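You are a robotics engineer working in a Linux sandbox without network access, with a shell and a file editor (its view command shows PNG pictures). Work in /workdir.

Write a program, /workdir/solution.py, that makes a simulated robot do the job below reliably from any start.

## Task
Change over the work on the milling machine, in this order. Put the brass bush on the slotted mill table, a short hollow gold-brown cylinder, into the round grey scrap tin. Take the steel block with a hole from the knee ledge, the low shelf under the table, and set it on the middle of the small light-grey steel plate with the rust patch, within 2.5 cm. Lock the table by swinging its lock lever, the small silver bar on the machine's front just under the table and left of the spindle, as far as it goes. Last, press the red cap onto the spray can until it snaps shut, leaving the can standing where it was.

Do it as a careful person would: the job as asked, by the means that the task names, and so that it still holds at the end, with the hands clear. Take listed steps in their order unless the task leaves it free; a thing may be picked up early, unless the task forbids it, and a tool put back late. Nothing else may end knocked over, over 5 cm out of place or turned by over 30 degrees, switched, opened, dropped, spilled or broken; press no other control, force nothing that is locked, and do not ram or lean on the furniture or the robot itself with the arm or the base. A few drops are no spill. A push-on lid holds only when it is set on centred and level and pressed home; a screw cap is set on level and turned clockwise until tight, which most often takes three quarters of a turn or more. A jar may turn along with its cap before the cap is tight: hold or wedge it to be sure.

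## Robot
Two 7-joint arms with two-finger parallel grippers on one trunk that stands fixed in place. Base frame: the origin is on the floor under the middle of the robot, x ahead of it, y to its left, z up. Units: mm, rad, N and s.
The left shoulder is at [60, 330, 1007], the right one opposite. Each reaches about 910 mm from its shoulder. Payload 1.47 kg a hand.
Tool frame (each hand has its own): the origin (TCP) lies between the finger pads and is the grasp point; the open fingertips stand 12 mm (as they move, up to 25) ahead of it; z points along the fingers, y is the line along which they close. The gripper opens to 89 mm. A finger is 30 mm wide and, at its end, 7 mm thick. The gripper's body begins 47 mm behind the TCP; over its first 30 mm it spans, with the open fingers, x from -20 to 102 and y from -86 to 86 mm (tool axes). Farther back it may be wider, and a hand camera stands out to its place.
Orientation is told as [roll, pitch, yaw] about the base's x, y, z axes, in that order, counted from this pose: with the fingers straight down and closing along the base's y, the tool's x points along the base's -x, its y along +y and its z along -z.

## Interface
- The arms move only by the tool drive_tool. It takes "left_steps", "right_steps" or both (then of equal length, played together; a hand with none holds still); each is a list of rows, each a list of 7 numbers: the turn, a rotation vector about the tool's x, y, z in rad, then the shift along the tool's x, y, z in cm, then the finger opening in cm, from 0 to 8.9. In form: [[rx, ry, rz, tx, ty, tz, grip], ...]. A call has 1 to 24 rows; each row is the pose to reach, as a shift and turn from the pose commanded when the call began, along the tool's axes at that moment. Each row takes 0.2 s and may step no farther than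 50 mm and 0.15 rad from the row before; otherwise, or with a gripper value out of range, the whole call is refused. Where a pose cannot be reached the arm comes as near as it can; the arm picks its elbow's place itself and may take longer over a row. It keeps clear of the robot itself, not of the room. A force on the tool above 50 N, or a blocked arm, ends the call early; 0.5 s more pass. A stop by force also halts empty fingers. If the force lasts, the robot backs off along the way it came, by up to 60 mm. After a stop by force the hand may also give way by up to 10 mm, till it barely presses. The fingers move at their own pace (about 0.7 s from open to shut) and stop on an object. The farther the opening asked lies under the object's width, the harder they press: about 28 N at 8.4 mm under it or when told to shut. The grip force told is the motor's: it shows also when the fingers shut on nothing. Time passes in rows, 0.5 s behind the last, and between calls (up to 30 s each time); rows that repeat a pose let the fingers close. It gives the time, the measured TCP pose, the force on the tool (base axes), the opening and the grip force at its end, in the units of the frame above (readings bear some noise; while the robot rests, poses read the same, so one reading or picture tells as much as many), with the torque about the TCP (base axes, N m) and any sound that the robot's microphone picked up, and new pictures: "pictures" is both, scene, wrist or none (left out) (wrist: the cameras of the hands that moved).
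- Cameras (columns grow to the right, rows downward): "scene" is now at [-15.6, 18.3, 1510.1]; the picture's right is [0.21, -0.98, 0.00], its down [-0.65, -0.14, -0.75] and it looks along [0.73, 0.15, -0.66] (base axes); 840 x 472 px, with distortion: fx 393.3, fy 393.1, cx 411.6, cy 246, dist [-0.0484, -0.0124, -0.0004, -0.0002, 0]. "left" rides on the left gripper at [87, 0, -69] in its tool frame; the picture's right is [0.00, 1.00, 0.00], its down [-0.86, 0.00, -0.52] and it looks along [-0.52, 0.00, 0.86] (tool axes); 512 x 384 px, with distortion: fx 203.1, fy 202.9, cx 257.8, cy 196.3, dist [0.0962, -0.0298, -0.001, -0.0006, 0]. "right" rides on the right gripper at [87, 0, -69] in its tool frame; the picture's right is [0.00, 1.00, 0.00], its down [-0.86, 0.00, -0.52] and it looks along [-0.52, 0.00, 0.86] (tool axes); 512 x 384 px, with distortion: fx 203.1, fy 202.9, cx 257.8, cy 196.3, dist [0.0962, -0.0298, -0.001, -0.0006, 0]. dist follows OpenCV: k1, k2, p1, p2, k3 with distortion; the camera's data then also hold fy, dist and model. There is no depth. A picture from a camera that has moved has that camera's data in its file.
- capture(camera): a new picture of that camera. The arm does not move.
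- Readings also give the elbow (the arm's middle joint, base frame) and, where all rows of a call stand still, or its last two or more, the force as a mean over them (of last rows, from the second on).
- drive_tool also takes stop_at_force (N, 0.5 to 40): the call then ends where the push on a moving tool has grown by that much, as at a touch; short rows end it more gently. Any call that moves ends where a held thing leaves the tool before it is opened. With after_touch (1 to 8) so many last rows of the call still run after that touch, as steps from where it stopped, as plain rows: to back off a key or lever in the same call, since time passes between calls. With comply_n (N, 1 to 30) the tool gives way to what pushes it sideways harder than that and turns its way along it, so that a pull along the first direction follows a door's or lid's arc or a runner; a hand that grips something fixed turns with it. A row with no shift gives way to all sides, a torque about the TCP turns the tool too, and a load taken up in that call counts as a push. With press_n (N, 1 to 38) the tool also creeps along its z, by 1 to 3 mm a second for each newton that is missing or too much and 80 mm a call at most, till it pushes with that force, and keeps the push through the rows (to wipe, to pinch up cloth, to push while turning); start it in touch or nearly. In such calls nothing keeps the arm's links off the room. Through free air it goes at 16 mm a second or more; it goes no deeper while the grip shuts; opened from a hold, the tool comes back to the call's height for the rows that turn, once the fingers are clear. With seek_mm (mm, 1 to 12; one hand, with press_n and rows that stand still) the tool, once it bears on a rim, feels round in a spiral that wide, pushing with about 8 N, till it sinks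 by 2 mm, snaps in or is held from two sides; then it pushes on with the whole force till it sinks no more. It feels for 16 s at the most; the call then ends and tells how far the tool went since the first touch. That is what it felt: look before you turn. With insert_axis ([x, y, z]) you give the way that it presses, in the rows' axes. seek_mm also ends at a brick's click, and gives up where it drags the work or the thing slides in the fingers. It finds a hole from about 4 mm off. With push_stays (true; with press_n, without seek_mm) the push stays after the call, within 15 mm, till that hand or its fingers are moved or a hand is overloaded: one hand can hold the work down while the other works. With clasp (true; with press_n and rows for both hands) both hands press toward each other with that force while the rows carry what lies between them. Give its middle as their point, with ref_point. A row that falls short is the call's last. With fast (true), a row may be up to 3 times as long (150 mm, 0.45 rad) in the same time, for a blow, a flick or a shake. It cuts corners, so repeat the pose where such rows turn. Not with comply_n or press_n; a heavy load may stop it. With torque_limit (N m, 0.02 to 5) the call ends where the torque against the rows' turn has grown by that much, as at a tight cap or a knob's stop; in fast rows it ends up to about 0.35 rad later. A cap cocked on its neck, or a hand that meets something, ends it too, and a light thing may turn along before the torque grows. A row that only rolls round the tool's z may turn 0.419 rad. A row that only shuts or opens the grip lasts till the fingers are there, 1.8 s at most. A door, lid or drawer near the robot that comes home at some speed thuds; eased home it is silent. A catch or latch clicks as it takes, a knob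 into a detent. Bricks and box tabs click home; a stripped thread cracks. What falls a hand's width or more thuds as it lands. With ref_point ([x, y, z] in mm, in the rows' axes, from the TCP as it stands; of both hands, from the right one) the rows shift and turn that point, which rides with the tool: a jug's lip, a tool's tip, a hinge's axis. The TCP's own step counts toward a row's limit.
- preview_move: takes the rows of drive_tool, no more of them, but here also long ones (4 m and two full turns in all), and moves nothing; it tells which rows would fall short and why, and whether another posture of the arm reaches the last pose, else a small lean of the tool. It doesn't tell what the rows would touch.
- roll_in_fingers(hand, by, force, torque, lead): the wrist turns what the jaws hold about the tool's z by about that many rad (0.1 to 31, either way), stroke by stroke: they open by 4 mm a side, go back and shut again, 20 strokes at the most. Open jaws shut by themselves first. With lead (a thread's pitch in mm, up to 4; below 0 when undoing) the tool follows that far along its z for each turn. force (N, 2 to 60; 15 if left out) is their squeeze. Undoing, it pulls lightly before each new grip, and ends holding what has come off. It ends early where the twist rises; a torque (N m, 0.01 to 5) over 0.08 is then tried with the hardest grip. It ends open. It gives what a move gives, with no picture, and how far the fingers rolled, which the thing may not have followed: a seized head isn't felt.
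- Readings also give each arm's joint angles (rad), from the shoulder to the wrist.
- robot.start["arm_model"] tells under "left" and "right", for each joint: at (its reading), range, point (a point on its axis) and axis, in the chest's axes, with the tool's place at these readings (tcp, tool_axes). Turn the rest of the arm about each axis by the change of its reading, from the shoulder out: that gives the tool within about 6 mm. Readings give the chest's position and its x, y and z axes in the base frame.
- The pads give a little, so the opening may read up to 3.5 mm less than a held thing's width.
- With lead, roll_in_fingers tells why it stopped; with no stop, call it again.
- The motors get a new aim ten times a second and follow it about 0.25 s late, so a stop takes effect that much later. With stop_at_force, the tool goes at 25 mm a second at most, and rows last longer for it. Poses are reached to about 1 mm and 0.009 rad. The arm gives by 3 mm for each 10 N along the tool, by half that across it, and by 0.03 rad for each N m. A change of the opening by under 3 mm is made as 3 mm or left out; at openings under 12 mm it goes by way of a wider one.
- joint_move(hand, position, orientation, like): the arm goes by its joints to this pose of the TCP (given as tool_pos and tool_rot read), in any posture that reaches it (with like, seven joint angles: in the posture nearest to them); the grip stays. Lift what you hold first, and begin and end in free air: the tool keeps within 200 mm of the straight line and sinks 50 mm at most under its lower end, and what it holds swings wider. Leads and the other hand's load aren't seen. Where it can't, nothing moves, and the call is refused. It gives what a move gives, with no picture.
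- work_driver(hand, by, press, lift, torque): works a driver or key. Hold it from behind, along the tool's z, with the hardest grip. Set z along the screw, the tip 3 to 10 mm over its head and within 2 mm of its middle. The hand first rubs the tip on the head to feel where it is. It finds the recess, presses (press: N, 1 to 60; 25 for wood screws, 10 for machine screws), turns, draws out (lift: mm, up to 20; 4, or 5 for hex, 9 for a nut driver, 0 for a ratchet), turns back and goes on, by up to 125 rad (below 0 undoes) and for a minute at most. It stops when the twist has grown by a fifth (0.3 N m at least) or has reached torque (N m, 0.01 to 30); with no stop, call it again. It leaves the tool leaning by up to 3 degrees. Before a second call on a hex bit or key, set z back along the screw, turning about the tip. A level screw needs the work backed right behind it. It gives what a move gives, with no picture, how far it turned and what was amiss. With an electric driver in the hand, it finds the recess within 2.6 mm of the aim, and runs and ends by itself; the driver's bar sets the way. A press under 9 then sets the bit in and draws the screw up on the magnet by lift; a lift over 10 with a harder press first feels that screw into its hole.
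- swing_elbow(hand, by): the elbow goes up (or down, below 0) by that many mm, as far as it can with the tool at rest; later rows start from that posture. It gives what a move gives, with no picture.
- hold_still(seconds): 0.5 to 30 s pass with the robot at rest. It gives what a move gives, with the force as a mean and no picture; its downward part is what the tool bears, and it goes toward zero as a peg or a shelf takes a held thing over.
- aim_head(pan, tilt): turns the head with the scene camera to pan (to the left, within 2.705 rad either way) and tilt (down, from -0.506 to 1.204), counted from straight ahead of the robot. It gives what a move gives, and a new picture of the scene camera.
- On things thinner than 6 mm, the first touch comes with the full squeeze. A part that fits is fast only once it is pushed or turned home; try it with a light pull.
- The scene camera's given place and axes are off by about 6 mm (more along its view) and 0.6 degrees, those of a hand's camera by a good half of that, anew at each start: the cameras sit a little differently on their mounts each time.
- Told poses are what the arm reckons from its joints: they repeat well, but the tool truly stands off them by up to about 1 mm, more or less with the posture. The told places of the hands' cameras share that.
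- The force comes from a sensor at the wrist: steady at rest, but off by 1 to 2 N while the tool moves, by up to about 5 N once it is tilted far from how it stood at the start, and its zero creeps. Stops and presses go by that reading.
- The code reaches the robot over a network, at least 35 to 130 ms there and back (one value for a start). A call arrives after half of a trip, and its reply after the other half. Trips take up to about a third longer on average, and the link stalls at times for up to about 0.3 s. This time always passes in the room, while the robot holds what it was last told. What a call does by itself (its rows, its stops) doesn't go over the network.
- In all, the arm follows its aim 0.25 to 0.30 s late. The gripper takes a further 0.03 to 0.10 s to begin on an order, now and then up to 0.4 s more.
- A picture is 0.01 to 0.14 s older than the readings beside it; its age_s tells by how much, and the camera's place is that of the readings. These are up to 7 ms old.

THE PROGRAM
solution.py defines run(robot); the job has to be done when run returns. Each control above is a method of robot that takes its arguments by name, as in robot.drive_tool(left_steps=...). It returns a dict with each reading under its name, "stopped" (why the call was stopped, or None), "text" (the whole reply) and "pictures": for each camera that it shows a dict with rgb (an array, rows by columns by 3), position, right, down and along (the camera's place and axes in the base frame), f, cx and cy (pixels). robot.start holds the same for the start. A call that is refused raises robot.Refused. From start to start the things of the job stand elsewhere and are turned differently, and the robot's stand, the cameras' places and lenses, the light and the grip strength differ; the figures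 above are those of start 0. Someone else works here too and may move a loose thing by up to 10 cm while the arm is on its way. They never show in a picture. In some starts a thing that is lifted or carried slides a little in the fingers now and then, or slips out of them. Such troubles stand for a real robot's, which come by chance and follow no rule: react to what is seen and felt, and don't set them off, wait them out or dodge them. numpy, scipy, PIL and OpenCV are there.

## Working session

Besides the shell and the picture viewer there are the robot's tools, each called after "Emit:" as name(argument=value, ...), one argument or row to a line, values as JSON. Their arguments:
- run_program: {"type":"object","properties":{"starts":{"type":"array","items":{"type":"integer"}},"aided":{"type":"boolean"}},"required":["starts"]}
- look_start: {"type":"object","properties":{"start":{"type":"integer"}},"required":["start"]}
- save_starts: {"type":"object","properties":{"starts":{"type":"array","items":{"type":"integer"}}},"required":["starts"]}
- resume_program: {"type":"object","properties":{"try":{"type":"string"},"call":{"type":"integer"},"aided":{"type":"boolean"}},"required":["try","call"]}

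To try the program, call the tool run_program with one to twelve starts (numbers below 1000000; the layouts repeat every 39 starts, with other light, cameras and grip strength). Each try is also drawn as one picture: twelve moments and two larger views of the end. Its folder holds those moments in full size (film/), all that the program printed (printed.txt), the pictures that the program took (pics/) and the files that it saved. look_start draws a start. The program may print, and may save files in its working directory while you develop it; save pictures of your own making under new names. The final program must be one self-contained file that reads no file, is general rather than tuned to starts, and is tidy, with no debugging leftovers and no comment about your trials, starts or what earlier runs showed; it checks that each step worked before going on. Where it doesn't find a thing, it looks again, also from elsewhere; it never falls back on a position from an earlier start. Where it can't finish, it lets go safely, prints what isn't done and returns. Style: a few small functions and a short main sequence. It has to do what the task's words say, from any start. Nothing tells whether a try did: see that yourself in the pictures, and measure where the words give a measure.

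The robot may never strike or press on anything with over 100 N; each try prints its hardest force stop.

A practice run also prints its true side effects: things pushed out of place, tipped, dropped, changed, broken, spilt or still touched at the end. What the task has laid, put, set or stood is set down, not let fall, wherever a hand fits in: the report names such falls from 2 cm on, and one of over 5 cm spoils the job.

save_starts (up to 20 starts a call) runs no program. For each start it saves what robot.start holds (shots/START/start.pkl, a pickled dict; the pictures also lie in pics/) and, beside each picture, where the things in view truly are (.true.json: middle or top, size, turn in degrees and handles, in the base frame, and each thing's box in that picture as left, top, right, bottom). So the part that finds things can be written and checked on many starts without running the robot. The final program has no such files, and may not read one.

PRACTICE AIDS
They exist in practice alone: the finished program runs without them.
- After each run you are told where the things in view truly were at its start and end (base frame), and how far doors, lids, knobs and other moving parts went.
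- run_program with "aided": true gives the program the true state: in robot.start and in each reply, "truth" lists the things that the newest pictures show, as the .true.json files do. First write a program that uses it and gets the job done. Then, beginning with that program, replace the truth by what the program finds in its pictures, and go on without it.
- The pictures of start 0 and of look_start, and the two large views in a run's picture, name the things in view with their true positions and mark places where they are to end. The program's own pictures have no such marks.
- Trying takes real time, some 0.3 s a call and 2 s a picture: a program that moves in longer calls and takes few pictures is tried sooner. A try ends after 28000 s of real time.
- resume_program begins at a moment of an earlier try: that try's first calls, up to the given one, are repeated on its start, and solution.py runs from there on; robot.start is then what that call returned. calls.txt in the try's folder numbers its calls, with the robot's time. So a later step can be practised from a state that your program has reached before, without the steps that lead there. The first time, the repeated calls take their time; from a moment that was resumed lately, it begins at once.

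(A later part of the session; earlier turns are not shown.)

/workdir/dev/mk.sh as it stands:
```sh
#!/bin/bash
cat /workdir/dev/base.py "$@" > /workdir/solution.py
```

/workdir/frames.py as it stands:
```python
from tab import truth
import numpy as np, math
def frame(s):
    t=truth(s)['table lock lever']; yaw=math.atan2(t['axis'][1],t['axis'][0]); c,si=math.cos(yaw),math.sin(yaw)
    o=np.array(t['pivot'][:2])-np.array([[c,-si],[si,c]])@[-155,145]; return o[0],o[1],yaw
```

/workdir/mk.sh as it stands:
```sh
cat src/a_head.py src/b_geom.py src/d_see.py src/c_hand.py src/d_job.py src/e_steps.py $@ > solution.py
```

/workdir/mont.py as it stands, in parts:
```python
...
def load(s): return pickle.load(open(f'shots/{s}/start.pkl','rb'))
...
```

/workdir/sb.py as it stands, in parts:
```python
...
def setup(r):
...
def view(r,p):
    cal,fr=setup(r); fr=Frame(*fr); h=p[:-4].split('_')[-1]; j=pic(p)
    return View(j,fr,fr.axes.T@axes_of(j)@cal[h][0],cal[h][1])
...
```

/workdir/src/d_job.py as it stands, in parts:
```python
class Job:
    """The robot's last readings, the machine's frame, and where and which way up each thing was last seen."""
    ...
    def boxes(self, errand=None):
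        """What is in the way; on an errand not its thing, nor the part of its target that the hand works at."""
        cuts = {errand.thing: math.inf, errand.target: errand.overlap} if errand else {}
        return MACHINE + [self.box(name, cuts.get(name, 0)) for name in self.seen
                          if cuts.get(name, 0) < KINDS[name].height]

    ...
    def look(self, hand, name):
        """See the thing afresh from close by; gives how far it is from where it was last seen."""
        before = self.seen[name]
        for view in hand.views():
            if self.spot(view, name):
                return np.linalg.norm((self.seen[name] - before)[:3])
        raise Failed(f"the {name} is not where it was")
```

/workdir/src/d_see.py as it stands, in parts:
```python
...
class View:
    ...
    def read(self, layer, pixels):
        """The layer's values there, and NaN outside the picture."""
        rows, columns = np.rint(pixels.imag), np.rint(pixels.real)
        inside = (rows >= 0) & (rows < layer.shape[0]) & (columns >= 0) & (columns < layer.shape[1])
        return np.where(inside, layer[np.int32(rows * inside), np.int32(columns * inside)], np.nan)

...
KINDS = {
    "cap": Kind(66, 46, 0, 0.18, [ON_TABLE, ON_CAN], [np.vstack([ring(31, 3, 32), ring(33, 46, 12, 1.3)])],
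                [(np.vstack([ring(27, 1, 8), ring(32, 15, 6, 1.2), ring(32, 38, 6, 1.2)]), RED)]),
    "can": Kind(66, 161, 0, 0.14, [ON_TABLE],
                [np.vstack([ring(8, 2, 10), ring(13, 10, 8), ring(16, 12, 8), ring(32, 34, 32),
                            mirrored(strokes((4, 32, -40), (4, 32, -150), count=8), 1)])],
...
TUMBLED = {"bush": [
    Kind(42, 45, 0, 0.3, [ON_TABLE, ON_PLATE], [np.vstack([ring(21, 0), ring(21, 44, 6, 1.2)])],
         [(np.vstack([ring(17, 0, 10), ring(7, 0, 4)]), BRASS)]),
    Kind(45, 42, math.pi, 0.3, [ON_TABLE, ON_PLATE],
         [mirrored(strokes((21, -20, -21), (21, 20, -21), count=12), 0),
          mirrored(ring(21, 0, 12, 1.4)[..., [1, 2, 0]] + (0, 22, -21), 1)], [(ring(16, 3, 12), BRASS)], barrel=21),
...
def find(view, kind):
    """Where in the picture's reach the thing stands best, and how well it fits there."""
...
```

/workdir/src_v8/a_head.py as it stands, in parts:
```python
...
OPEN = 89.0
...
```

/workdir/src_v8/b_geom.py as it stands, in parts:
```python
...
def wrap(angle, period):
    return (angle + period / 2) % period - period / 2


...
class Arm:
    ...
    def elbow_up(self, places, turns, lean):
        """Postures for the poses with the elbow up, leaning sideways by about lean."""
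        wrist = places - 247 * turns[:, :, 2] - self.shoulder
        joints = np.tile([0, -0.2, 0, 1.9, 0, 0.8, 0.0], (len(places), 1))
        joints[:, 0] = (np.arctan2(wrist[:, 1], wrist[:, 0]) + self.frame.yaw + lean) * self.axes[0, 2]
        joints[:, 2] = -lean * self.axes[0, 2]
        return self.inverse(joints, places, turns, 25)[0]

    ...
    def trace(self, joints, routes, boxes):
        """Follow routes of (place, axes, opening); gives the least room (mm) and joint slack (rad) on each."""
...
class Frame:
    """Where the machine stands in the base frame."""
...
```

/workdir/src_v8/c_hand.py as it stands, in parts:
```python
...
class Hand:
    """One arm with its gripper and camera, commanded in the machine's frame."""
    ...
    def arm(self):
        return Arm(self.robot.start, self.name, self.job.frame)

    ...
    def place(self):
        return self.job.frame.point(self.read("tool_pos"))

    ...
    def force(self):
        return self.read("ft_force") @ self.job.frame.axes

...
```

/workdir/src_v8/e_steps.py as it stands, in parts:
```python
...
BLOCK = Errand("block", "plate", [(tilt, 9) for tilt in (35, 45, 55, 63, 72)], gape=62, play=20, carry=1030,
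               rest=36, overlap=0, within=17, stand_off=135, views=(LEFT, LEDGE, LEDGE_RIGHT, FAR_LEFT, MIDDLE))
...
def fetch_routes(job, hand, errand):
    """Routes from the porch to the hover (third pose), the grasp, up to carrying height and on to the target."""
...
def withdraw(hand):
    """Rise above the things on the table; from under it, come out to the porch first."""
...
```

```bash
cd /workdir && cat src/d_see.py; ls runs | tail -30
```

```text
# ---------------------------------------------------------------- seeing

class View:
    """A picture made ready for matching: undistorted, with its brightness, tints and edge directions."""

    def __init__(self, picture, frame, eye_error=0, cast=0):
        lens = np.array([[picture["f"], 0, picture["cx"]], [0, picture["fy"], picture["cy"]], [0, 0, 1]])
        twice = np.diag([2, 2, 1]) @ lens
        height, width, _ = picture["rgb"].shape
        maps = cv2.initUndistortRectifyMap(lens, np.array(picture["dist"]), None, twice, (2 * width, 2 * height), 5)
        rgb = cv2.remap(np.float32(picture["rgb"]), *maps, cv2.INTER_LINEAR, borderValue=[np.nan] * 3)
        logs = np.log(cv2.GaussianBlur(rgb, (9, 9), 1.4) + 8)
        slope = cv2.Sobel(logs, -1, 1, 0) + 1j * cv2.Sobel(logs, -1, 0, 1)
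        busy = cv2.GaussianBlur(np.nan_to_num(abs(slope) ** 2).sum(2), (0, 0), 5)
        edge = np.nan_to_num(slope ** 2).sum(2) / (busy + 0.02)
        self.edge = edge * (1 / (abs(edge) + 0.7))  # its phase is twice the direction across the edge
        self.light = logs.mean(2)
        self.tint = logs[..., 0] - logs[..., 1] + 1j * (logs[..., 1] - logs[..., 2]) - cast
        self.eye = frame.point(np.array(picture["position"])) + eye_error
        self.matrix = np.float32(twice @ np.array([picture[axis] for axis in ("right", "down", "along")]) @ frame.axes)

    def pixels(self, points):
        """Column + i row of each point."""
        u, v, depth = np.moveaxis(np.float32(points - self.eye) @ self.matrix.T, -1, 0)
        return (u + 1j * v) / np.maximum(depth, 1e-3)

    def read(self, layer, pixels):
        """The layer's values there, and NaN outside the picture."""
        rows, columns = np.rint(pixels.imag), np.rint(pixels.real)
        inside = (rows >= 0) & (rows < layer.shape[0]) & (columns >= 0) & (columns < layer.shape[1])
        return np.where(inside, layer[np.int32(rows * inside), np.int32(columns * inside)], np.nan)

    def edge_fit(self, strokes):
        """How well edges in the picture run along each set of short strokes, from -1 to 1."""
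        ends = self.pixels(strokes)
        along = ends[..., 1] - ends[..., 0] + 1e-6
        fit = -(self.read(self.edge, ends.mean(-1)) * along.conj() / along).real
        return np.nan_to_num(fit).mean(-1)

    def contrast_fit(self, pairs):
        """How well the first points of each set of pairs are lighter than the second, from -1 to 1."""
        light = self.read(self.light, self.pixels(pairs))
        return np.nan_to_num(np.tanh(1.5 * (light[..., 0] - light[..., 1]))).mean(-1)

    def tint_fit(self, points, tint):
        """How well each set of points shows a tint (redness, its spread, yellowness, its spread), from 0 to 1."""
        seen = self.read(self.tint, self.pixels(points))
        off = ((seen.real - tint[0]) / tint[1]) ** 2 + ((seen.imag - tint[2]) / tint[3]) ** 2
        return np.nan_to_num(1 / (1 + off ** 2)).mean(-1)


def strokes(*corners, count):
    """Short strokes, as pairs of points, along the straight lines through the corners."""
    points = np.vstack([np.linspace(a, b, count + 1)[:-1] for a, b in itertools.pairwise(corners)] + [corners[-1]])
    return np.stack([points[:-1], points[1:]], 1)


def ring(radius, depth, count=24, arc=math.pi):
    """Strokes round a level circle under a thing's top; an arc is the part that faces the camera."""
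    return strokes(*[(radius * math.cos(a), radius * math.sin(a), -depth) for a in np.linspace(-arc, arc, count + 1)],
                   count=1)


def mirrored(line, axis):
    return np.vstack([line, line * np.where(np.arange(3) == axis, -1, 1)])


def sides(half_x, half_y, count):
    """The two pairs of opposite sides of a rectangle."""
    return [mirrored(strokes((-half_x, half_y, 0), (half_x, half_y, 0), count=count), 1),
            mirrored(strokes((half_x, -half_y, 0), (half_x, half_y, 0), count=count), 0)]


@dataclass
class Kind:
    """What a thing looks like, from the middle of its top."""
    width: float
    height: float
    period: float   # of its symmetry; 0 if it is round
    least: float    # fit that counts as a sighting
    grounds: list   # x from, to, y from, to and z of what it may stand on
    lines: list     # sets of strokes, each of which has to show as edges
    faces: list     # (strokes, tint) that have to show; the first does not depend on the turn
    barrel: float = 0  # the radius of a round thing that lies on its side

    def placed(self, view, poses, points):
        """The points for each pose; a round thing is turned about its axis to face the camera."""
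        centres = poses[:, :3] - UP * self.barrel
        x, y, z = (view.eye - centres).T
        turn = poses[:, 3] if self.period else np.arctan2(y, x)
        roll = np.arctan2(x * np.cos(turn) + y * np.sin(turn), z) * bool(self.barrel)
        axes = np.float32(Rotation.from_euler("zy", np.stack([-turn, -roll], 1)).as_matrix())
        placed = np.float32(points.reshape(-1, 3) + UP * self.barrel) @ axes + np.float32(centres[:, None])
        return placed.reshape(len(poses), *points.shape)

    def tint_fits(self, view, poses):
        return (view.tint_fit(self.placed(view, poses, points[:, 0]), tint) for points, tint in self.faces)

    def fit(self, view, poses):
        edges = [view.edge_fit(self.placed(view, poses, line)) for line in self.lines]
        return gmean(np.maximum(edges, 0.01)) * gmean(np.array(list(self.tint_fits(view, poses))) + 0.05)


BRASS, RUST, RED = (0.23, 0.11, 0.52, 0.28), (0.26, 0.2, 0.2, 0.18), (1, 0.5, 0.11, 0.2)
STEEL, OLIVE, CREAM = (-0.01, 0.07, -0.04, 0.08), (0.014, 0.045, 0.148, 0.045), (0.04, 0.07, 0.09, 0.09)
ON_TABLE, ON_PLATE, ON_CAN = ((-170, 110, -400, 450, z) for z in (TABLE_Z, TABLE_Z + 16, TABLE_Z + 130))
ON_LEDGE = (-277, -150, -168, 164, LEDGE_Z)
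KINDS = {
    "cap": Kind(66, 46, 0, 0.18, [ON_TABLE, ON_CAN], [np.vstack([ring(31, 3, 32), ring(33, 46, 12, 1.3)])],
                [(np.vstack([ring(27, 1, 8), ring(32, 15, 6, 1.2), ring(32, 38, 6, 1.2)]), RED)]),
    "can": Kind(66, 161, 0, 0.14, [ON_TABLE],
                [np.vstack([ring(8, 2, 10), ring(13, 10, 8), ring(16, 12, 8), ring(32, 34, 32),
                            mirrored(strokes((4, 32, -40), (4, 32, -150), count=8), 1)])],
                [(np.vstack([ring(3, 0, 4), ring(22, 24, 8)]), CREAM), (ring(32.5, 155, 8, 0.9), RED)]),
    "bush": Kind(42, 45, 0, 0.28, [ON_TABLE, ON_PLATE], [ring(21, 2), ring(13.8, 1)], [(ring(17, 0, 12), BRASS)]),
    "tin": Kind(86, 60, 0, 0.34, [ON_TABLE], [ring(42, 0, 48)],
                [(np.vstack([ring(37, 0, 16), ring(38, 25, 12)]), OLIVE)]),
    "plate": Kind(140, 16, math.pi, 0.32, [ON_TABLE], sides(70, 50, 12),
                  [(np.vstack([ring(12, 0, 3), ring(24, 0, 12) * [1.5, 1, 1]]), RUST),
                   (np.vstack(sides(65, 45, 6)), STEEL)]),
    "block": Kind(42, 36, math.pi / 2, 0.37, [ON_LEDGE, ON_TABLE, ON_PLATE], [*sides(20, 20, 8), ring(5.8, 2, 16)],
                  [(ring(16, 0, 12), STEEL)]),
}
# How a thing may lie after it has slipped from the fingers: upside down, or on its side.
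TUMBLED = {"bush": [
    Kind(42, 45, 0, 0.3, [ON_TABLE, ON_PLATE], [np.vstack([ring(21, 0), ring(21, 44, 6, 1.2)])],
         [(np.vstack([ring(17, 0, 10), ring(7, 0, 4)]), BRASS)]),
    Kind(45, 42, math.pi, 0.3, [ON_TABLE, ON_PLATE],
         [mirrored(strokes((21, -20, -21), (21, 20, -21), count=12), 0),
          mirrored(ring(21, 0, 12, 1.4)[..., [1, 2, 0]] + (0, 22, -21), 1)], [(ring(16, 3, 12), BRASS)], barrel=21),
], "block": [
    Kind(42, 42, math.pi, 0.37, [ON_LEDGE, (-170, -20, 100, 450, TABLE_Z + 16)],
         [side for pair in sides(18, 21, 8) for side in np.split(pair, 2)], [(ring(13, 0, 12), STEEL)]),
]}


def grid(*axes):
    return np.stack(np.meshgrid(*axes), -1).reshape(-1, len(axes))


def best_pose(fit, poses, steps):
    """The best fitting pose and its fit: the best of the given poses are improved in ever finer steps."""
    nudges = np.unique(grid(*[(-step, 0, step) for step in steps]), axis=0)
    for share, keep in ((0.6, 60), (0.4, 20), (0.25, 6), (0.15, 3), (0.1, 1), (0, 1)):
        fits = np.concatenate([fit(part) for part in np.array_split(poses, 1 + len(poses) // 4000)])
        poses = (poses[np.argsort(-fits)[:keep], None] + share * nudges).reshape(-1, len(steps))
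    return poses[0], fits.max()


def find(view, kind):
    """Where in the picture's reach the thing stands best, and how well it fits there."""
    spots = np.vstack([grid(np.arange(x0, x1, 3), np.arange(y0, y1, 3), z + kind.height, 0)
                       for x0, x1, y0, y1, z in kind.grounds])
    spots = spots[(np.linalg.norm(spots[:, :3] - view.eye, axis=1) < 480) & (spots[:, 2] < view.eye[2] - 50)]
    spots = spots[next(kind.tint_fits(view, spots)) > 0.25] if len(spots) else spots
    if not len(spots):
        return None, 0
    poses = spots[:, None] + np.outer(np.arange(0, kind.period or 0.1, 0.175), [0, 0, 0, 1])
    return best_pose(lambda poses: kind.fit(view, poses), poses.reshape(-1, 4), (3, 3, 0, 0.15 * bool(kind.period)))


def find_held(view, kind, hand):
    """Where the top of the thing is between the fingers, which may squash a round one, and how well it fits there."""
    places = hand.place + grid(np.arange(-24, 25, 2), 0, np.arange(-18, 35, 2)) @ hand.axes.T
    turns = math.atan2(hand.axes[0, 1], -hand.axes[1, 1]) + np.arange(0, kind.period or 0.1, math.pi / 2)
    poses = np.vstack([np.insert(places, 3, turn, axis=1) for turn in turns])
    if not kind.period:
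        squash = [1, min(1, hand.read("gripper_width") / kind.width), 1]
        kind = replace(kind, period=math.pi, lines=[line * squash for line in kind.lines])
    return best_pose(lambda poses: kind.fit(view, poses), poses, (2, 2, 2, 0))


def holds_brass(view, tin):
    """Whether brass shows through the tin's mouth, however the bush lies in there."""
    mouth = np.vstack([ring(radius, 0, radius)[:, 0] for radius in range(4, 40, 4)])
    return view.tint_fit(tin[:3] + mouth, BRASS) > 0.08


def top_is_up(view, pose):
    """Whether the block's upper face is speckled, as only its top is, with chips."""
    rings = np.array([ring(radius, 0, 36)[:, 0] for radius in range(10, 16)])
    light = view.read(view.light, view.pixels(pose[:3] + rings))
    return np.nanstd(np.diff(light, 2)) > 0.11


def calibrate(view, hand):
    """By how a hand's camera shows the open grey fingers: how far it sits off its told place, and its colour cast."""
    outline = mirrored(np.vstack([
        strokes((15, 52.7, -25), (15, 51.3, 9), count=12), strokes((15, 45, 11), (15, 51.3, 11), count=4),
        strokes((11, 44.5, 11), (-11, 44.5, 11), count=6), strokes((-15, 44.5, 7), (-15, 44.5, -23), count=10),
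        ring(3.8, 0, 12)[..., ::-1] + (17, 52.6, -35.4)]), 1)
    error, _ = best_pose(lambda errors: view.edge_fit((outline - errors[:, None, None]) @ hand.axes.T + hand.place),
                         grid(*[np.arange(-14.0, 15)] * 3), (1, 1, 1))
    grey = mirrored(grid(15, np.arange(47, 51), np.arange(-22, 5)), 1)
    return error, np.nanmean(view.read(view.tint, view.pixels((grey - error) @ hand.axes.T + hand.place)))


def border(start, end, lighter, count):
    """Pairs of points, the lighter one first, on both sides of a straight border."""
    across = np.multiply.outer([[1, -1], [0.4, -0.4]], lighter)
    return (np.linspace(start, end, count)[:, None, None] + across).reshape(-1, 2, 3)


MACHINE_MARKS = np.vstack([
    border((-162.5, -370, TABLE_Z), (-162.5, 400, TABLE_Z), (-7, 0, 0), 16),    # the table's front rim and gutter
    border((-181, -420, TABLE_Z), (-181, 460, TABLE_Z), (7, 0, 0), 10),
    *[border((x + side, -360, TABLE_Z), (x + side, 390, TABLE_Z), (side, 0, 0), 6)  # its slots
      for x in (-152.5, -95, -30, 33) for side in (6.5, -6.5)],
    *[border((-140, y, TABLE_Z), (80, y, TABLE_Z), (0, side, 0), 6)             # the pockets at its ends
      for y, side in ((452, 16), (403, -16), (-378, 12))],
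    border((-180, 120, LEDGE_Z), (-150, 120, LEDGE_Z), (0, -16, 0), 4),         # the cover of the knee's ways
    border((-180, -146, LEDGE_Z), (-150, -146, LEDGE_Z), (0, 16, 0), 4),
    border((-161, 135, 815), (-161, 135, 815), (0, -9, 0), 3),                  # the ends of the lock lever
    border((-169, 81, 815), (-169, 81, 815), (0, 9, 0), 3),
])


def find_machine(views):
    """The machine's frame and its fit, from views in the base frame: the robot's stand is sought across the slots,
    then along them."""
    def fit(stands):
        axes = np.float32(Rotation.from_rotvec(np.outer(-stands[:, 3], UP)).as_matrix())
        marks = np.float32(MACHINE_MARKS.reshape(-1, 3) - stands[:, None, :3]) @ axes
        return np.mean([view.contrast_fit(marks.reshape(len(stands), -1, 2, 3)) for view in views], 0)

    stand, quality = np.zeros(4), 0
    for _ in range(2):
        across = grid(np.arange(-1000, -500, 4), stand[1], 0, np.arange(-1.3, 1.3, 0.015))
        stand, _ = best_pose(fit, across, (4, 0, 0, 0.015))
        along = stand + grid(np.arange(-70, 71, 4), np.arange(-300, 300, 6), 0, 0)
        stand, quality = best_pose(fit, along, (4, 8, 0, 0.01))
    return Frame(*-(about_z(stand[3]) @ stand[:3])[:2], stand[3]), quality


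BAR_ENDS = np.array([(-1, -5, 1.5), (-14, -62, 2)])  # from the lever's pivot, while it is open
BAR_MARKS = np.vstack([border((-46, side, 0), (-3, side, 0), (0, -0.7 * side, 0), 8) for side in (4.5, -4.5)]
                      + [border((0, -2, 0), (0, 2, 0), (-3.5, 0, 0), 5)])  # along and across the bar, from its tip


def find_lever(view):
    """The lever's pivot and angle, and how well its bright bar fits there."""
    def fit(poses):
        turn = Rotation.from_rotvec(np.outer(poses[:, 3], [1, 0, 0]))
        root, tip = (poses[:, :3] + turn.apply(end) for end in BAR_ENDS)
        axes = np.stack([tip - root, np.cross(tip - root, tip - view.eye), tip], 1)
        axes /= np.linalg.norm(axes, axis=2, keepdims=True)
        return view.contrast_fit(BAR_MARKS @ axes[:, None] + tip[:, None, None])

    poses = grid(np.arange(-14, 15, 2), np.arange(-18, 19, 2), 0, np.arange(-0.1, 1.4, 0.05)) + [*LEVER_PIVOT, 0]
    return best_pose(fit, poses, (2, 2, 0, 0.05))
057_start462
057_start463
057_start464
057_start465
058_start457
060_start457
061_start466
061_start467
061_start468
061_start469
061_start470
061_start471
061_start472
061_start473
061_start474
061_start475
061_start476
061_start477
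062_start478
062_start479
062_start480
062_start481
062_start482
062_start483
062_start484
062_start485
062_start486
062_start487
062_start488
062_start489
```

```bash
cd /workdir && for f in dev/res3.py dev/stops.py dev/lev.py dev/log.py plan.py sb.py; do echo "=== $f"; cat $f; done
```

```text
=== dev/res3.py


import pickle
class Proxy:
    def __init__(s,robot,start): s._r=robot; s.start=start
    def __getattr__(s,k): return getattr(s._r,k)
def run(robot):
    job=Job(Proxy(robot,pickle.load(open('/workdir/shots/457/start.pkl','rb')))); job.reply=robot.start
    job.frame=Frame(*pickle.load(open('/workdir/v/cache_057_start457.pkl','rb'))[1]); job.touched={'bush'}
    job.hands[1].parked=True
    scan_from(job, RIGHT, set())
    print([attempt(job,s) for s in (scrap_bush,set_block,lock_table,cap_can,park)])
=== dev/stops.py


_drive=Hand.drive
def drive(self,poses,**k):
    import inspect
    p0,f0,j0=self.place,self.force,self.read("joint angles")
    r=_drive(self,poses,**k)
    who='<'.join(f.function for f in inspect.stack()[1:5] if f.function not in('line','move','follow'))
    if r or ('lower' in who and self.place[1]>0 and abs(self.axes[2,2])<.85) or 'recover' in who:
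        print(f"{self.job.reply['clock']:.0f} {self.name[0]} {who} {p0.round()}->{self.place.round()} aim {poses[-1][0].round()} F {f0.round(1)}->{self.force.round(1)} j {self.read('joint angles').round(2)} {(r or '')[:75]}")
    return r
Hand.drive=drive
=== dev/lev.py


np.set_printoptions(suppress=True, linewidth=200)
_drive=Hand.drive; _see=see_lever; PIV=[]
def see_lever(hand):
    r=_see(hand); print('lever',r[0].round(1),round(math.degrees(r[1]),1)); PIV[:]=[r[0]]; return r
def drive(self,poses,**k):
    r=_drive(self,poses,**k)
    if PIV: print(self.name[0],len(poses),'aim',(poses[-1][0]-PIV[0]).round(1),'at',(self.place-PIV[0]).round(1),'F',self.force.round(0),r or '')
    return r
Hand.drive=drive
def run(robot):
    job=Job(robot)
    if attempt(job,find_work) and attempt(job,scrap_bush) and attempt(job,set_block):
        try: lock_table(job)
        except Failed as e: print(e)
=== dev/log.py


import pickle,inspect
NAMES=dict(bush='blind bush',tin='scrap tin',block='half-chamfered steel block',plate='steel plate',cap='lid',can='penetrating oil can',lever='table lock lever')
LOG=[]; ALL={}; FR=[]
def things(rep):
    t=rep.get('truth') or []; return {x['name']:x for x in (t['things'] if isinstance(t,dict) else t)}
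def log(job,tag,rep):
    now=things(rep); ALL.update(now)
    if not FR and 'table lock lever' in ALL:
        t=ALL['table lock lever']; yaw=math.atan2(t['axis'][1],t['axis'][0]); o=np.array(t['pivot'])-about_z(yaw)@LEVER_PIVOT; FR.extend((o[0],o[1],yaw))
    for cam,p in rep['pictures'].items():
        q={k:v for k,v in p.items() if k!='rgb'}; q['png']=cv2.imencode('.png',p['rgb'])[1]
        LOG.append(dict(tag=tag,cam=cam,pic=q,frame=tuple(FR),used=(*job.frame.origin[:2],job.frame.yaw),now=now,all=dict(ALL),rep={k:v for k,v in job.reply.items() if k not in('pictures','truth','text')},prior=dict(job.seen),found=[]))
    pickle.dump(LOG,open('log.pkl','wb'))
def view(self):
    if not LOG: log(self.job,'start',self.robot.start)
    rep=self.robot.capture(camera=self.name); f=inspect.currentframe().f_back
    if f.f_code.co_name=='views': f=f.f_back
    n=f.f_code.co_name
    log(self.job,{'look':lambda:'look '+f.f_locals['name'],'hold_of':lambda:'held '+f.f_locals['errand'].thing,'see_lever':lambda:'lever'}.get(n,lambda:n)(),rep)
    return View(rep["pictures"][self.name], self.job.frame, self.axes @ self.eye_error, self.cast)
Hand.view=view
def kindname(k):
    for n in KINDS:
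        for i,q in enumerate([KINDS[n],*TUMBLED.get(n,[])]):
            if q is k: return n+(str(i) if i else '')
def wrapf(fn,label):
    def g(*a):
        r=fn(*a); LOG[-1]['found'].append((label or kindname(a[1]),*r)); pickle.dump(LOG,open('log.pkl','wb')); return r
    return g
find=wrapf(find,None); find_held=wrapf(find_held,None); find_lever=wrapf(find_lever,'lever')
=== plan.py
"offline planning check on the kinematic stand-in: python plan.py '<starts>' [jitter seed]"
import sys,time,io,multiprocessing as mp
exec(''.join(open(f'src/{n}.py').read() for n in('a_head','b_geom','d_see','c_hand','d_job','e_steps')))
TUMBLED={}
from fake import Fake
from frames import frame
from cases import local,NAMES
calibrate=lambda *a:(np.zeros(3),0); View=lambda *a:None; Hand.view=lambda s:s
def find_machine(v): return Frame(*FR),1
def find(hand,kind):
    n=[k for k in KINDS if KINDS[k] is kind][0]; T=TR[n]
    return T.copy(),float(abs(T[1]-hand.place[1])<260 and (T[2]<900)==(hand.place[2]<1000 and hand.place[0]<-180 and hand.place[2]<970) and not(n=='can' and TR['cap'][2]>1100))
def hold_of(h,e): return e.grips[0][1]*h.axes[2]+[0,0,tips_ahead(KINDS[e.thing].width)-13]
_lower=lower
def lower(job,hand,errand):
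    try: _lower(job,hand,errand)
    except Failed as e:
        if 'come to rest' not in str(e): raise
    hand.move(hand.place+20*UP); job.heard='snap' if errand is CAP else ''
    TR[errand.thing]=TR[errand.target]+[0,0,errand.rest,0]
    print(errand.thing,hand.name[0],'%.0f'%np.degrees(np.arccos(-hand.axes[2,2])),end='; ')
push_home=lambda *a,**k:None
_g=Hand.grip
def g2(s,o): _g(s,o); return 59 if s.place[1]<0 and s.place[2]>900 else 42
Hand.grip=g2
see_lever=lambda h:(LEVER_PIVOT,1.22)
ATTEMPTS=2
_c=costs
def costs(hand,o,j,b):
    p=_c(hand,o,j,b)
    if len(o)>20 and len(o[0][1])>1 and len({tuple(x) for x in j})>1: print('<%s %.0f>'%(hand.name[0],p.min()),end='')
    return p
def setup(s,seed=None):
    global FR,TR
    f=Fake(s); FR=np.array(frame(s)); TR={n:local(FR,f.t[N]) for n,N in NAMES.items()}
    if seed is not None:
        g=np.random.default_rng([seed,s]); TR['block']=np.array([g.uniform(-255,-190),g.uniform(118,150),764,g.uniform(0,7)])
    return f
def one(a):
    out=io.StringIO(); t=time.time(); f=setup(*a); b=TR['block'].copy()
    with contextlib.redirect_stdout(out): run(f)
    return f'{a[0]} ({FR[0]:.0f},{FR[1]:.0f}) blk {b[0]:.0f},{b[1]:.0f},{np.degrees(wrap(b[3],np.pi/2)):.0f}: '+out.getvalue().replace('\n',' | ')+f' {time.time()-t:.0f}s'
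if __name__=='__main__':
    with mp.Pool(2) as P:
        for r in P.imap(one,[(s,int(sys.argv[2]) if len(sys.argv)>2 else None) for s in eval(sys.argv[1])]): print(r,flush=True)
=== sb.py
"evaluate tumbled block model on saved run pictures"
import sys,glob,json,os,pickle,time,multiprocessing as mp,types
from PIL import Image
exec(open('src/a_head.py').read()+open('src/b_geom.py').read()+open('src/d_see.py').read())
cv2.setNumThreads(1)
CAM=np.array([[0,1,0],[-0.856,0,-0.517],[-0.517,0,0.856]])
def pic(p):
    j=json.load(open(p[:-4]+'.json')); j['rgb']=np.array(Image.open(p).convert('RGB')); return j
def axes_of(j): return np.array([j['right'],j['down'],j['along']]).T@CAM
def setup(r):
    f='cache_'+os.path.basename(r)+'.pkl'; f='v/'+f
    if os.path.exists(f): return pickle.load(open(f,'rb'))
    cal={}
    for h in('left','right'):
        j=pic(f'{r}/pics/000_{h}.png'); A=axes_of(j)
        cal[h]=calibrate(View(j,Frame()),types.SimpleNamespace(axes=A,place=np.array(j['position'])-A@[87,0,-69]))
    vs=[]
    for n,h in(('001','left'),('002','right')):
        j=pic(f'{r}/pics/{n}_{h}.png'); vs.append(View(j,Frame(),axes_of(j)@cal[h][0],cal[h][1]))
    fr,q=find_machine(vs); out=(cal,(fr.origin[0],fr.origin[1],fr.yaw)); pickle.dump(out,open(f,'wb')); return out
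def view(r,p):
    cal,fr=setup(r); fr=Frame(*fr); h=p[:-4].split('_')[-1]; j=pic(p)
    return View(j,fr,fr.axes.T@axes_of(j)@cal[h][0],cal[h][1])
SIDE=Kind(42,42,math.pi,0.4,[ON_LEDGE,ON_TABLE,ON_PLATE],sides(20,17,8),[(ring(13,0,12),STEEL)])
if __name__=='__main__':
    r='runs/039_start419'
    for n in('078','082','085','090','095','102','105'):
        v=view(r,f'{r}/pics/{n}_left.png')
        for g in (ON_LEDGE,ON_TABLE,ON_PLATE):
            t=time.time(); p,f=find(v,replace(SIDE,grounds=[g])); print(n,g[4],None if p is None else p.round(2),round(float(f),2),round(time.time()-t,1))
        print('   tint',v.read(v.tint,v.pixels(np.array([[-212,56,770.]]))))
SIDE2=TUMBLED["block"][0]
```

```bash
cd /workdir && ls runs/062_start479 runs/062_start479/pics runs/062_start486; cat runs/062_start479/printed.txt; cat runs/062_start486/printed.txt; sed -n 1,200p runs/062_start479/calls.txt | cut -c1-150 | sed -n 45,100p
```

```text
runs/062_start479:
calls.txt
film
film.png
pics
printed.txt
solution.py

runs/062_start479/pics:
000_left.json
000_left.png
000_right.json
000_right.png
000_scene.json
000_scene.png
001_left.json
001_left.png
002_right.json
002_right.png
011_right.json
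011_right.png
019_left.json
019_left.png
026_left.json
026_left.png
034_left.json
034_left.png
037_left.json
037_left.png
038_left.json
038_left.png
049_left.json
049_left.png
053_left.json
053_left.png
057_left.json
057_left.png
064_left.json
064_left.png
076_left.json
076_left.png
080_left.json
080_left.png
086_left.json
086_left.png

runs/062_start486:
calls.txt
film
film.png
pics
printed.txt
solution.py
set_block: the left hand did not get through (stopped in row 8 (left hand): the held thing left the tool; the commanded pose is now the measured one)
set_block: no free way on from here
set_block: did not find the block and the plate
set_block: did not find the block and the plate
set_block: did not find the block and the plate
park: no free way to park the left arm
park: no free way to park the left arm
park: no free way to park the left arm
park: no free way to park the left arm
park: no free way to park the left arm
Not done: block onto the plate; lock the table; cap onto the can
set_block: the right hand did not get through (stopped in row 9 (right hand): the held thing left the tool; the commanded pose is now the measured one)
set_block: did not find the block
set_block: neither hand has a free way there
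set_block: did not find the block
set_block: neither hand has a free way there
Not done: block onto the plate; lock the table; cap onto the can
45 97.1 s capture
46 100.8 s joint_move
47 102.5 s drive_tool
48 105.8 s drive_tool
49 106.8 s drive_tool
50 106.9 s capture
51 108.8 s drive_tool
52 112.0 s drive_tool
53 113.9 s drive_tool
54 114.8 s drive_tool
55 115.7 s drive_tool
56 117.8 s drive_tool
57 119.9 s drive_tool
58 123.0 s joint_move
59 125.0 s drive_tool
60 125.3 s capture
61 133.6 s joint_move
62 135.1 s drive_tool
63 135.2 s capture
64 141.0 s joint_move
65 142.9 s drive_tool
66 147.2 s drive_tool
67 148.3 s drive_tool
68 148.4 s capture
69 151.2 s drive_tool
70 154.7 s drive_tool
71 164.4 s drive_tool
72 174.5 s drive_tool
```

View /workdir/runs/062_start479/film.png

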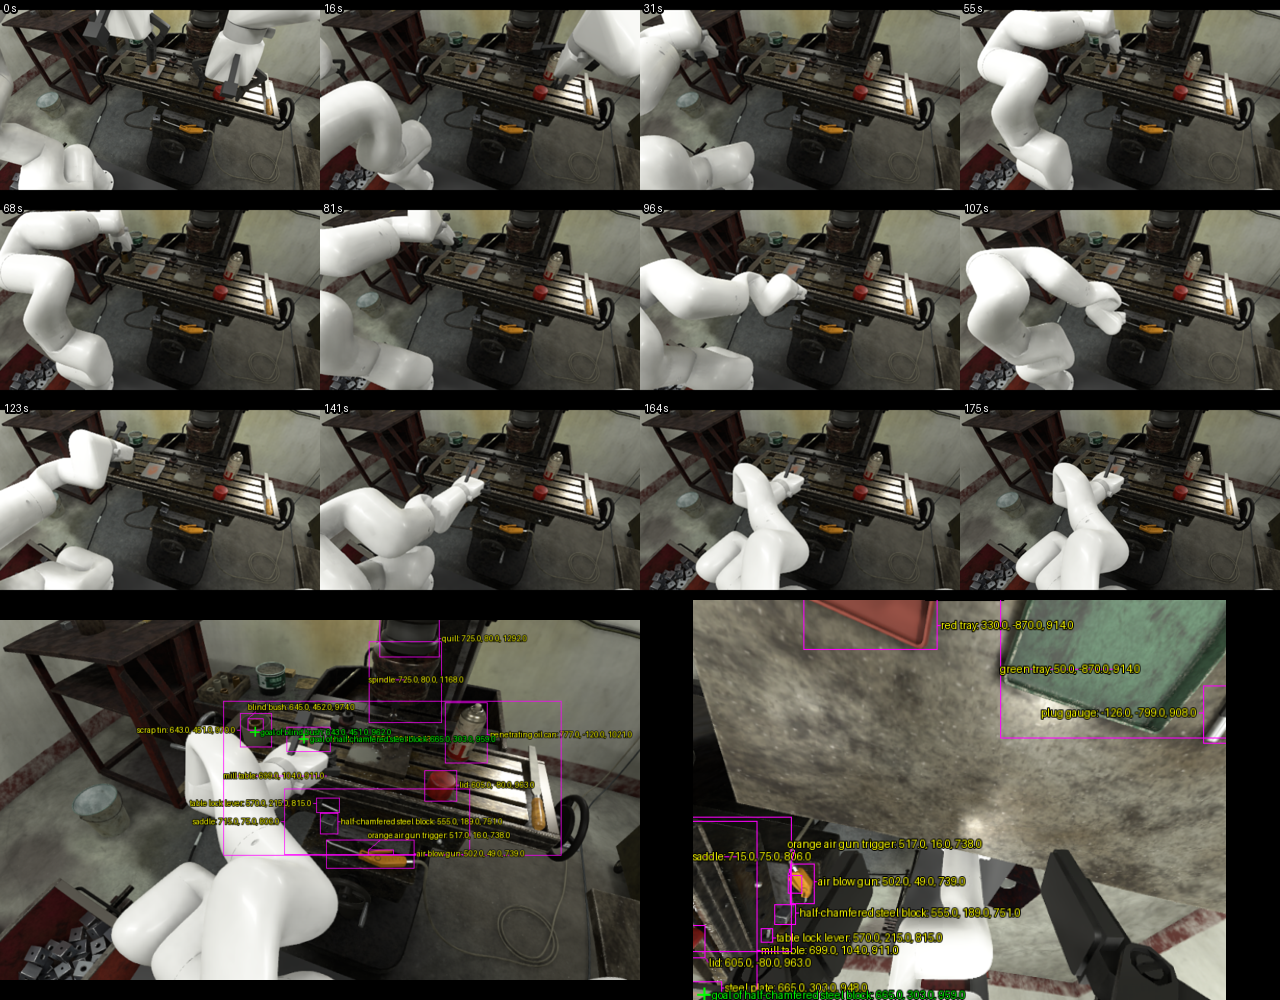

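View /workdir/runs/062_start479/pics/086_left.png

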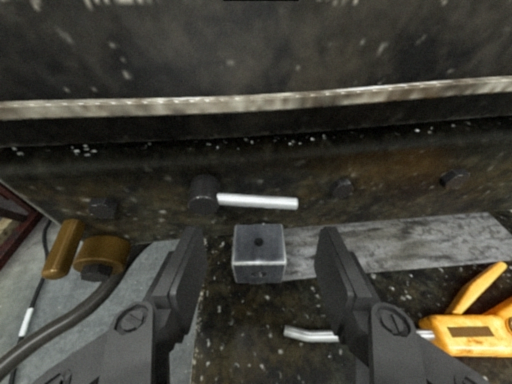

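Emit:
save_starts(
  starts=[479,486,488],
)

```text
shots/479: start.pkl, pics/000_scene.true.json, pics/000_right.true.json, pics/000_left.true.json
shots/486: start.pkl, pics/000_scene.true.json, pics/000_right.true.json, pics/000_left.true.json
shots/488: start.pkl, pics/000_scene.true.json, pics/000_right.true.json, pics/000_left.true.json
```

```bash
cd /workdir && export OMP_NUM_THREADS=1 && python - <<'E'
import sb,numpy as np
np.set_printoptions(suppress=True,precision=2)
r='runs/062_start479'
print(sb.setup(r)[1])
for n in('076','080','086'):
    v=sb.view(r,f'{r}/pics/{n}_left.png')
    print(n,'eye',v.eye)
    for k in [sb.KINDS['block'],*sb.TUMBLED['block'],sb.KINDS['plate']]:
        print('   ',sb.find(v,k))
for r in('runs/062_start486','runs/062_start488'): print(sb.setup(r)[1])
E
cat fake.py | head -80
```

```text
(np.float64(723.4407095733026), np.float64(81.23828981506496), np.float64(-0.0005000000000084472))
076 eye [-244.56  261.95 1253.38]
    (array([ 43.9 , -16.75, 992.  ,   0.74]), np.float32(0.18785623))
    (array([-132.65,  199.75,  998.  ,    2.62]), np.float32(0.18901914))
    (array([-58.7, 219.8, 956. ,   0. ]), np.float32(0.5757467))
080 eye [-217.88  127.27 1062.05]
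    (array([-166.45,  108.75,  764.  ,   -0.13]), np.float32(0.3416146))
    (array([-171.55,  107.25,  770.  ,   -0.11]), np.float32(0.52913666))
    (array([-168.5 ,  147.8 ,  956.  ,    2.02]), np.float32(0.08494415))
086 eye [-247.33  116.96  920.63]
    (array([-163.75,  109.05,  764.  ,   -0.12]), np.float32(0.39876086))
    (array([-167.2 ,  107.85,  770.  ,   -0.09]), np.float32(0.66830254))
    (None, 0)
(np.float64(671.731190246481), np.float64(83.46381281756804), np.float64(0.0057499999999914555))
(np.float64(537.7654534426108), np.float64(-489.4293790565328), np.float64(-0.7835000000000034))
"kinematic stand-in for the robot (no contacts)"
import pickle,numpy as np,kin
from scipy.spatial.transform import Rotation as Rot
from tab import truth
def full_truth(s):
    t=truth(s)
    if 'lid' not in t:
        p=np.array(t['table lock lever']['pivot']); t['lid']=dict(name='lid',centre=list(p+[35,-305,148]),foot_top_z=[940,985],yaw=0)
    return t
class Fake:
    class Refused(Exception): pass
    def __init__(f,s):
        f.start=pickle.load(open(f'shots/{s}/start.pkl','rb')); f.t=full_truth(s); f.start['truth']=list(f.t.values())
        f.arm={h:kin.Arm(f.start,h) for h in('left','right')}; f.q={h:f.arm[h].at.copy() for h in f.arm}; f.w={h:89. for h in f.arm}
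    def rep(f):
        r=dict(stopped=None,text='',truth=list(f.t.values()),clock=0,pictures={})
        for h in f.arm:
            p,R,_,_=f.arm[h].fk(f.q[h]); r[h+'_tool_pos']=p.tolist(); r[h+'_tool_rot']=Rot.from_matrix(R@kin.R0).as_euler('xyz').tolist()
            r[h+'_joint angles']=f.q[h].tolist(); r[h+'_ft_force']=[0,0,0]; r[h+'_moment']=[0,0,0]; r[h+'_gripper_width']=f.w[h]; r[h+'_finger_force']=0
        return r
    def drive_tool(f,left_steps=None,right_steps=None,**k):
        for h,rows in(('left',left_steps),('right',right_steps)):
            if rows:
                p,R,_,_=f.arm[h].fk(f.q[h])
                for r in rows:
                    f.q[h],_=f.arm[h].ik(p+R@np.array(r[3:6])*10,R@Rot.from_rotvec(r[:3]).as_matrix(),f.q[h],it=10); f.w[h]=r[6]*10
        return f.rep()
    def joint_move(f,hand,position,orientation,like):
        f.q[hand],_=f.arm[hand].ik(np.array(position),kin.rmat(orientation),like); return f.rep()
    def capture(f,camera): return f.rep()
    def aim_head(f,pan,tilt): return f.rep()
```

```bash
cd /workdir && export OMP_NUM_THREADS=1 && cat > dev/r479.py <<'E'


import pickle
np.set_printoptions(suppress=True, linewidth=200, precision=2)
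class Proxy:
    def __init__(s,robot,start): s._r=robot; s.start=start
    def __getattr__(s,k): return getattr(s._r,k)
def run(robot):
    job=Job(Proxy(robot,pickle.load(open('/workdir/shots/479/start.pkl','rb')))); job.reply=robot.start
    job.frame=Frame(*pickle.load(open('/workdir/v/cache_062_start479.pkl','rb'))[1]); job.touched={'bush','block'}
    hand=job.hands[0]; job.hands[1].parked=True; hand.opening=62
    print(hand.read('joint angles').tolist(), hand.place, hand.axes)
    job.seen['plate']=np.array([-58.7, 219.8, 956. ,   0. ]); job.seen['block']=np.array([-171.55,  107.25,  770.  ,   -0.11])
    job.look(hand,'block'); print(job.seen)
    opts=[(p,r[2:]) for p,r in fetch_routes(job,hand,BLOCK)]
    room,slack=hand.arm.trace(np.tile(hand.read('joint angles'),(len(opts),1)),[r for _,r in opts],job.boxes(BLOCK))
    for (p,r),a,b in zip(opts,room,slack):
        z=r[0][1][:,2]; print(f'{p:.1f} tilt {math.degrees(math.acos(-z[2])):.0f} head {math.atan2(z[1],z[0]):.2f} room {a:.1f} slack {b:.2f}') if a>-8 else 0
    withdraw(hand)
    j=hand.read('joint angles'); print(j.tolist(), hand.place, hand.arm.room(j[None],OPEN,job.boxes()), hand.arm.low, hand.arm.high, hand.read('elbow'))
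E
sh mk.sh dev/r479.py
```

```text
(no output)
```

Emit:
resume_program(
  try="062_start479",
  call=67,
)

```text
start 479: the program ran to its end; ended at 156 s after 3 calls; force stops 0; side effects: block knee tipped; block knee was dropped, not set down; half-chamfered steel block was let fall 10 cm into its place; picture: runs/064_start479/film.png
truly, at the start (base frame, mm): blind bush middle [665.0, 303.0, 978.0], turned -90.0 degrees; scrap tin middle [645.0, 451.0, 970.0], turned -90.0 degrees; half-chamfered steel block middle [492.0, 215.0, 746.0], turned -76.0 degrees; steel plate middle [665.0, 303.0, 948.0], turned -90.0 degrees; table lock lever middle [570.0, 215.0, 815.0], turned to 0.0 degrees (shut 0.0, open 70.0); penetrating oil can middle [777.0, -120.0, 1021.0], turned -150.0 degrees; lid middle [605.0, -80.0, 963.0], turned -90.0 degrees; quill lock lever middle [693.0, -48.0, 1332.0], turned to 0.0 degrees (shut 0.0, open 80.0); spindle middle [725.0, 80.0, 1168.0], turned to 0.0 degrees (shut 0.0, open 360.0); quill middle [725.0, 80.0, 1292.0], slid to -0.0 (shut 0.0, open 60.0)
truly, at the end (base frame, mm): blind bush middle [645.0, 452.0, 974.0], turned -76.0 degrees; scrap tin middle [643.0, 451.0, 970.0], turned -90.0 degrees; half-chamfered steel block middle [555.0, 189.0, 751.0], turned -96.0 degrees; steel plate middle [665.0, 303.0, 948.0], turned -90.0 degrees; table lock lever middle [570.0, 215.0, 815.0], turned to 0.0 degrees (shut 0.0, open 70.0); penetrating oil can middle [777.0, -120.0, 1021.0], turned -150.0 degrees; mill table middle [699.0, 104.0, 911.0], slid to 0.0 (shut -60.0, open 60.0); spindle middle [725.0, 80.0, 1168.0], turned to 0.0 degrees (shut 0.0, open 360.0); lid middle [605.0,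 -80.0, 963.0], turned -90.0 degrees; green tray middle [50.0, -870.0, 914.0], turned -89.0 degrees; red tray middle [330.0, -870.0, 914.0], turned -91.0 degrees; quill middle [725.0, 80.0, 1292.0], slid to -0.0 (shut 0.0, open 60.0); saddle middle [715.0, 75.0, 806.0], slid to 0.0 (shut -20.0, open 40.0); orange air gun trigger middle [517.0, 16.0, 738.0], turned to -0.0 degrees (shut 0.0, open 14.0); air blow gun middle [502.0, 49.0, 739.0], turned -94.0 degrees; plug gauge middle [-126.0, -799.0, 908.0], turned -75.0 degrees
truly, parts that move: table lock lever turns from 0 (shut) to 70 (open) degrees: 0 at the start, 0 to 0 on the way, 0 at the end; quill lock lever turns from 0 (shut) to 80 (open) degrees: 0 at the start, 0 to 0 on the way, 0 at the end; spindle turns from 0 (shut) to 360 (open) degrees: 0 at the start, 0 to 0 on the way, 0 at the end; quill slides from 0 (shut) to 60 (open) mm: -0 at the start, -0 to -0 on the way, -0 at the end; saddle lock lever turns from 0 (shut) to 70 (open) degrees: 0 at the start, 0 to 0 on the way, 0 at the end; mill table slides from -60 (shut) to 60 (open) mm: 0 at the start, 0 to 0 on the way, 0 at the end; right table handwheel turns from 0 (shut) to 360 (open) degrees: 0 at the start, 0 to 0 on the way, 0 at the end; left table handwheel turns from 0 (shut) to 360 (open) degrees: 0 at the start, 0 to 0 on the way, 0 at the end
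[-1.381, -1.681, 1.986, 2.761, 0.105, -1.152, 1.658] [-213.1   111.56  822.7 ] [[ 0.31 -0.11  0.95]
 [-0.04 -0.99 -0.1 ]
 [ 0.95 -0.   -0.31]]
{'plate': array([-58.7, 219.8, 956. ,   0. ]), 'block': array([-166.6 ,  107.7 ,  770.  ,   -0.09])}
13.2 tilt 63 head -0.29 room -1.7 slack 0.04
15.2 tilt 63 head -0.29 room -1.7 slack -1.00
15.2 tilt 63 head -0.29 room -1.7 slack 0.04
14.1 tilt 72 head -0.29 room 1.6 slack 0.00
16.1 tilt 72 head -0.29 room 1.6 slack -1.00
16.1 tilt 72 head -0.29 room -4.9 slack 0.00
[-1.257, -1.276, 0.916, 2.763, -1.035, -1.079, 1.681] [-238.9   125.24 1070.3 ] [-25.74] [-3.05 -2.02 -3.05  0.42 -3.05 -1.66 -3.05] [3.05 2.06 3.05 3.16 3.05 3.11 3.05] [  16.    58.9 1123. ]
```

```bash
cd /workdir && sh mk.sh && export OMP_NUM_THREADS=1 && nproc && ls shots | tr '\n' ' ' && cat > cover.py <<'E'
"which places on the ledge can a slipped block be fetched from? python cover.py '<starts>' [patch]"
import sys,multiprocessing as mp
src=open('plan.py').read().split("def one(a)")[0]
exec(src)
costs=_c
if len(sys.argv)>2: exec(sys.argv[2])
def best(job):
    out=[]
    for hand in job.hands:
        options, leans = zip(*itertools.product(fetch_routes(job,hand,BLOCK), (-0.7, 0, 0.7)))
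        places, turns, _ = (np.array(part) for part in zip(*[route[0] for _, route in options]))
        joints = hand.arm.elbow_up(places, turns, np.array(leans))
        price = costs(hand, options, joints, job.boxes(BLOCK)) + 2 * np.abs(leans) + abs(joints[:, 4])
        i=price.argmin(); out.append((price[i],hand.name[0],math.degrees(math.acos(-options[i][1][0][1][2,2]))))
    return min(out)
def one(s):
    f=setup(s); job=Job(f); job.frame=Frame(*FR); job.seen={k:v for k,v in TR.items() if k!='bush'}
    g=np.random.default_rng(s); L=[]
    for x,y in((-166,108),(-166,40),(-168,145),(-185,110),(-185,30),(-210,56),(-260,140),(-260,60),(-175,-60)):
        job.seen['block']=np.array([x,y,769.,g.uniform(0,1.57)])
        p,h,t=best(job); L.append(f'{np.degrees(wrap(job.seen["block"][3],np.pi/2)):3.0f}:'+('  --   ' if np.isinf(p) else f'{p:3.0f}{h}{t:.0f} '))
    return f'{s:3d} ({FR[0]:.0f},{FR[1]:4.0f},{FR[2]:5.2f}) '+' '.join(L)
if __name__=='__main__':
    with mp.Pool(2) as P:
        for r in P.imap(one,eval(sys.argv[1])): print(r,flush=True)
E
time python cover.py 'range(0,39,3)'
```

```text
1
0 1 10 11 12 13 14 15 16 17 18 19 2 20 21 22 23 24 241 25 26 27 28 29 3 30 31 32 33 34 35 36 37 38 39 4 419 449 457 479 486 488 5 6 7 8 9   0 (725,  30, 0.00) -33: 50l72   24:  --      4: 13r72    1: 11r63  -17:  --     -8: 16r55  -35:  3r45  -24:  6l45  -41:  --   
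  3 (675,  80, 0.00)   8: 17r72   21:  --    -18: 75l63  -38: 31r63    8:  --     39: 14l55   43:  4r45   14:  5r45  -24:  --   
  6 (775,  30, 0.00) -42: 47l72   31:  --     33: 33r72   34: 13r63   -1: 52l63  -33:  6l63  -29:  4l45   30:  7l45  -29:  --   
  9 (725,  80, 0.00) -12: 27l72   26:  --    -36: 43l72  -20: 19l63  -26: 41r63   -8: 21l55  -13: 17l45   -7:  8l45    2:  --   
 12 (725,  30, 0.00)  23: 27r72   -5:  --     17: 19r72   16: 11r63   31: 30r63   21: 16r55  -30:  9r45   10:  5l45   -9:  --   
 15 (725,  30, 0.00) -28:  --    -17:  --     31: 29r72    4: 11r63  -39: 30r63   13: 16r55  -25:  8r45   31:  5r45   41:  --   
 18 (675,  80, 0.00)  36: 40r72  -25:  --     25: 25r72    7: 11r63   -3:  --    -39: 14r55  -32:  5r55  -38:  3r45   43:  --   
 21 (725,  30, 0.00) -20: 26r72  -36:  --    -26: 31l72    8: 11r63  -33: 29r63   -2: 17r55   38:  3r45   10:  5r45   -4:  --   
 24 (725,  80, 0.00)  30: 32r72   36:  --    -38: 47l72  -44: 22r63  -39: 29r63  -39: 13l55  -11: 15r45    8:  6r45  -23:  --   
 27 (725,  30, 0.00) -27:  --     28:  --     11: 16r72   29: 14r63   -6:  --    -19: 10l55    1:  8r45   18:  6l45   26:  --   
 30 (725,  80, 0.00)  21: 26r72   39:  --      8: 15r72  -37: 18l72  -20:  --    -12: 20l55   29:  6l45   10:  7l45   36:  --   
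 33 (725,  30, 0.00)  40: 49r72  -39:  --     -8: 16r72   23: 12r63  -37: 38r63   32: 15l72  -22: 10r45  -41:  4l45   18:  --   
 36 (725,  30, 0.00)  16: 22r72   36:  --    -10: 16r72   36: 20r63  -29: 36r63  -44:  9l55  -42:  2r45  -11:  6l45   22:  --   
real	2m34.598s
user	4m21.399s
sys	0m27.488s
```

```bash
cd /workdir && cat > dev/stops2.py <<'E'


np.set_printoptions(suppress=True, linewidth=200)
_drive=Hand.drive; _hop=Hand.hop
def drive(self,poses,**k):
    import inspect
    p0,f0=self.place,self.force
    r=_drive(self,poses,**k)
    who='<'.join(f.function for f in inspect.stack()[1:5] if f.function not in('line','move','follow'))
    if r or 'lock_table' in who:
        print(f"{self.job.reply['clock']:.0f} {self.name[0]} {who[:22]} ->{self.place.round()} aim {poses[-1][0].round()} F {self.force.round()} j4 {self.read('joint angles')[3]:.2f} {(r or '')[:75]}")
    return r
Hand.drive=drive
E
sh mk.sh dev/stops2.py
```

```text
(no output)
```

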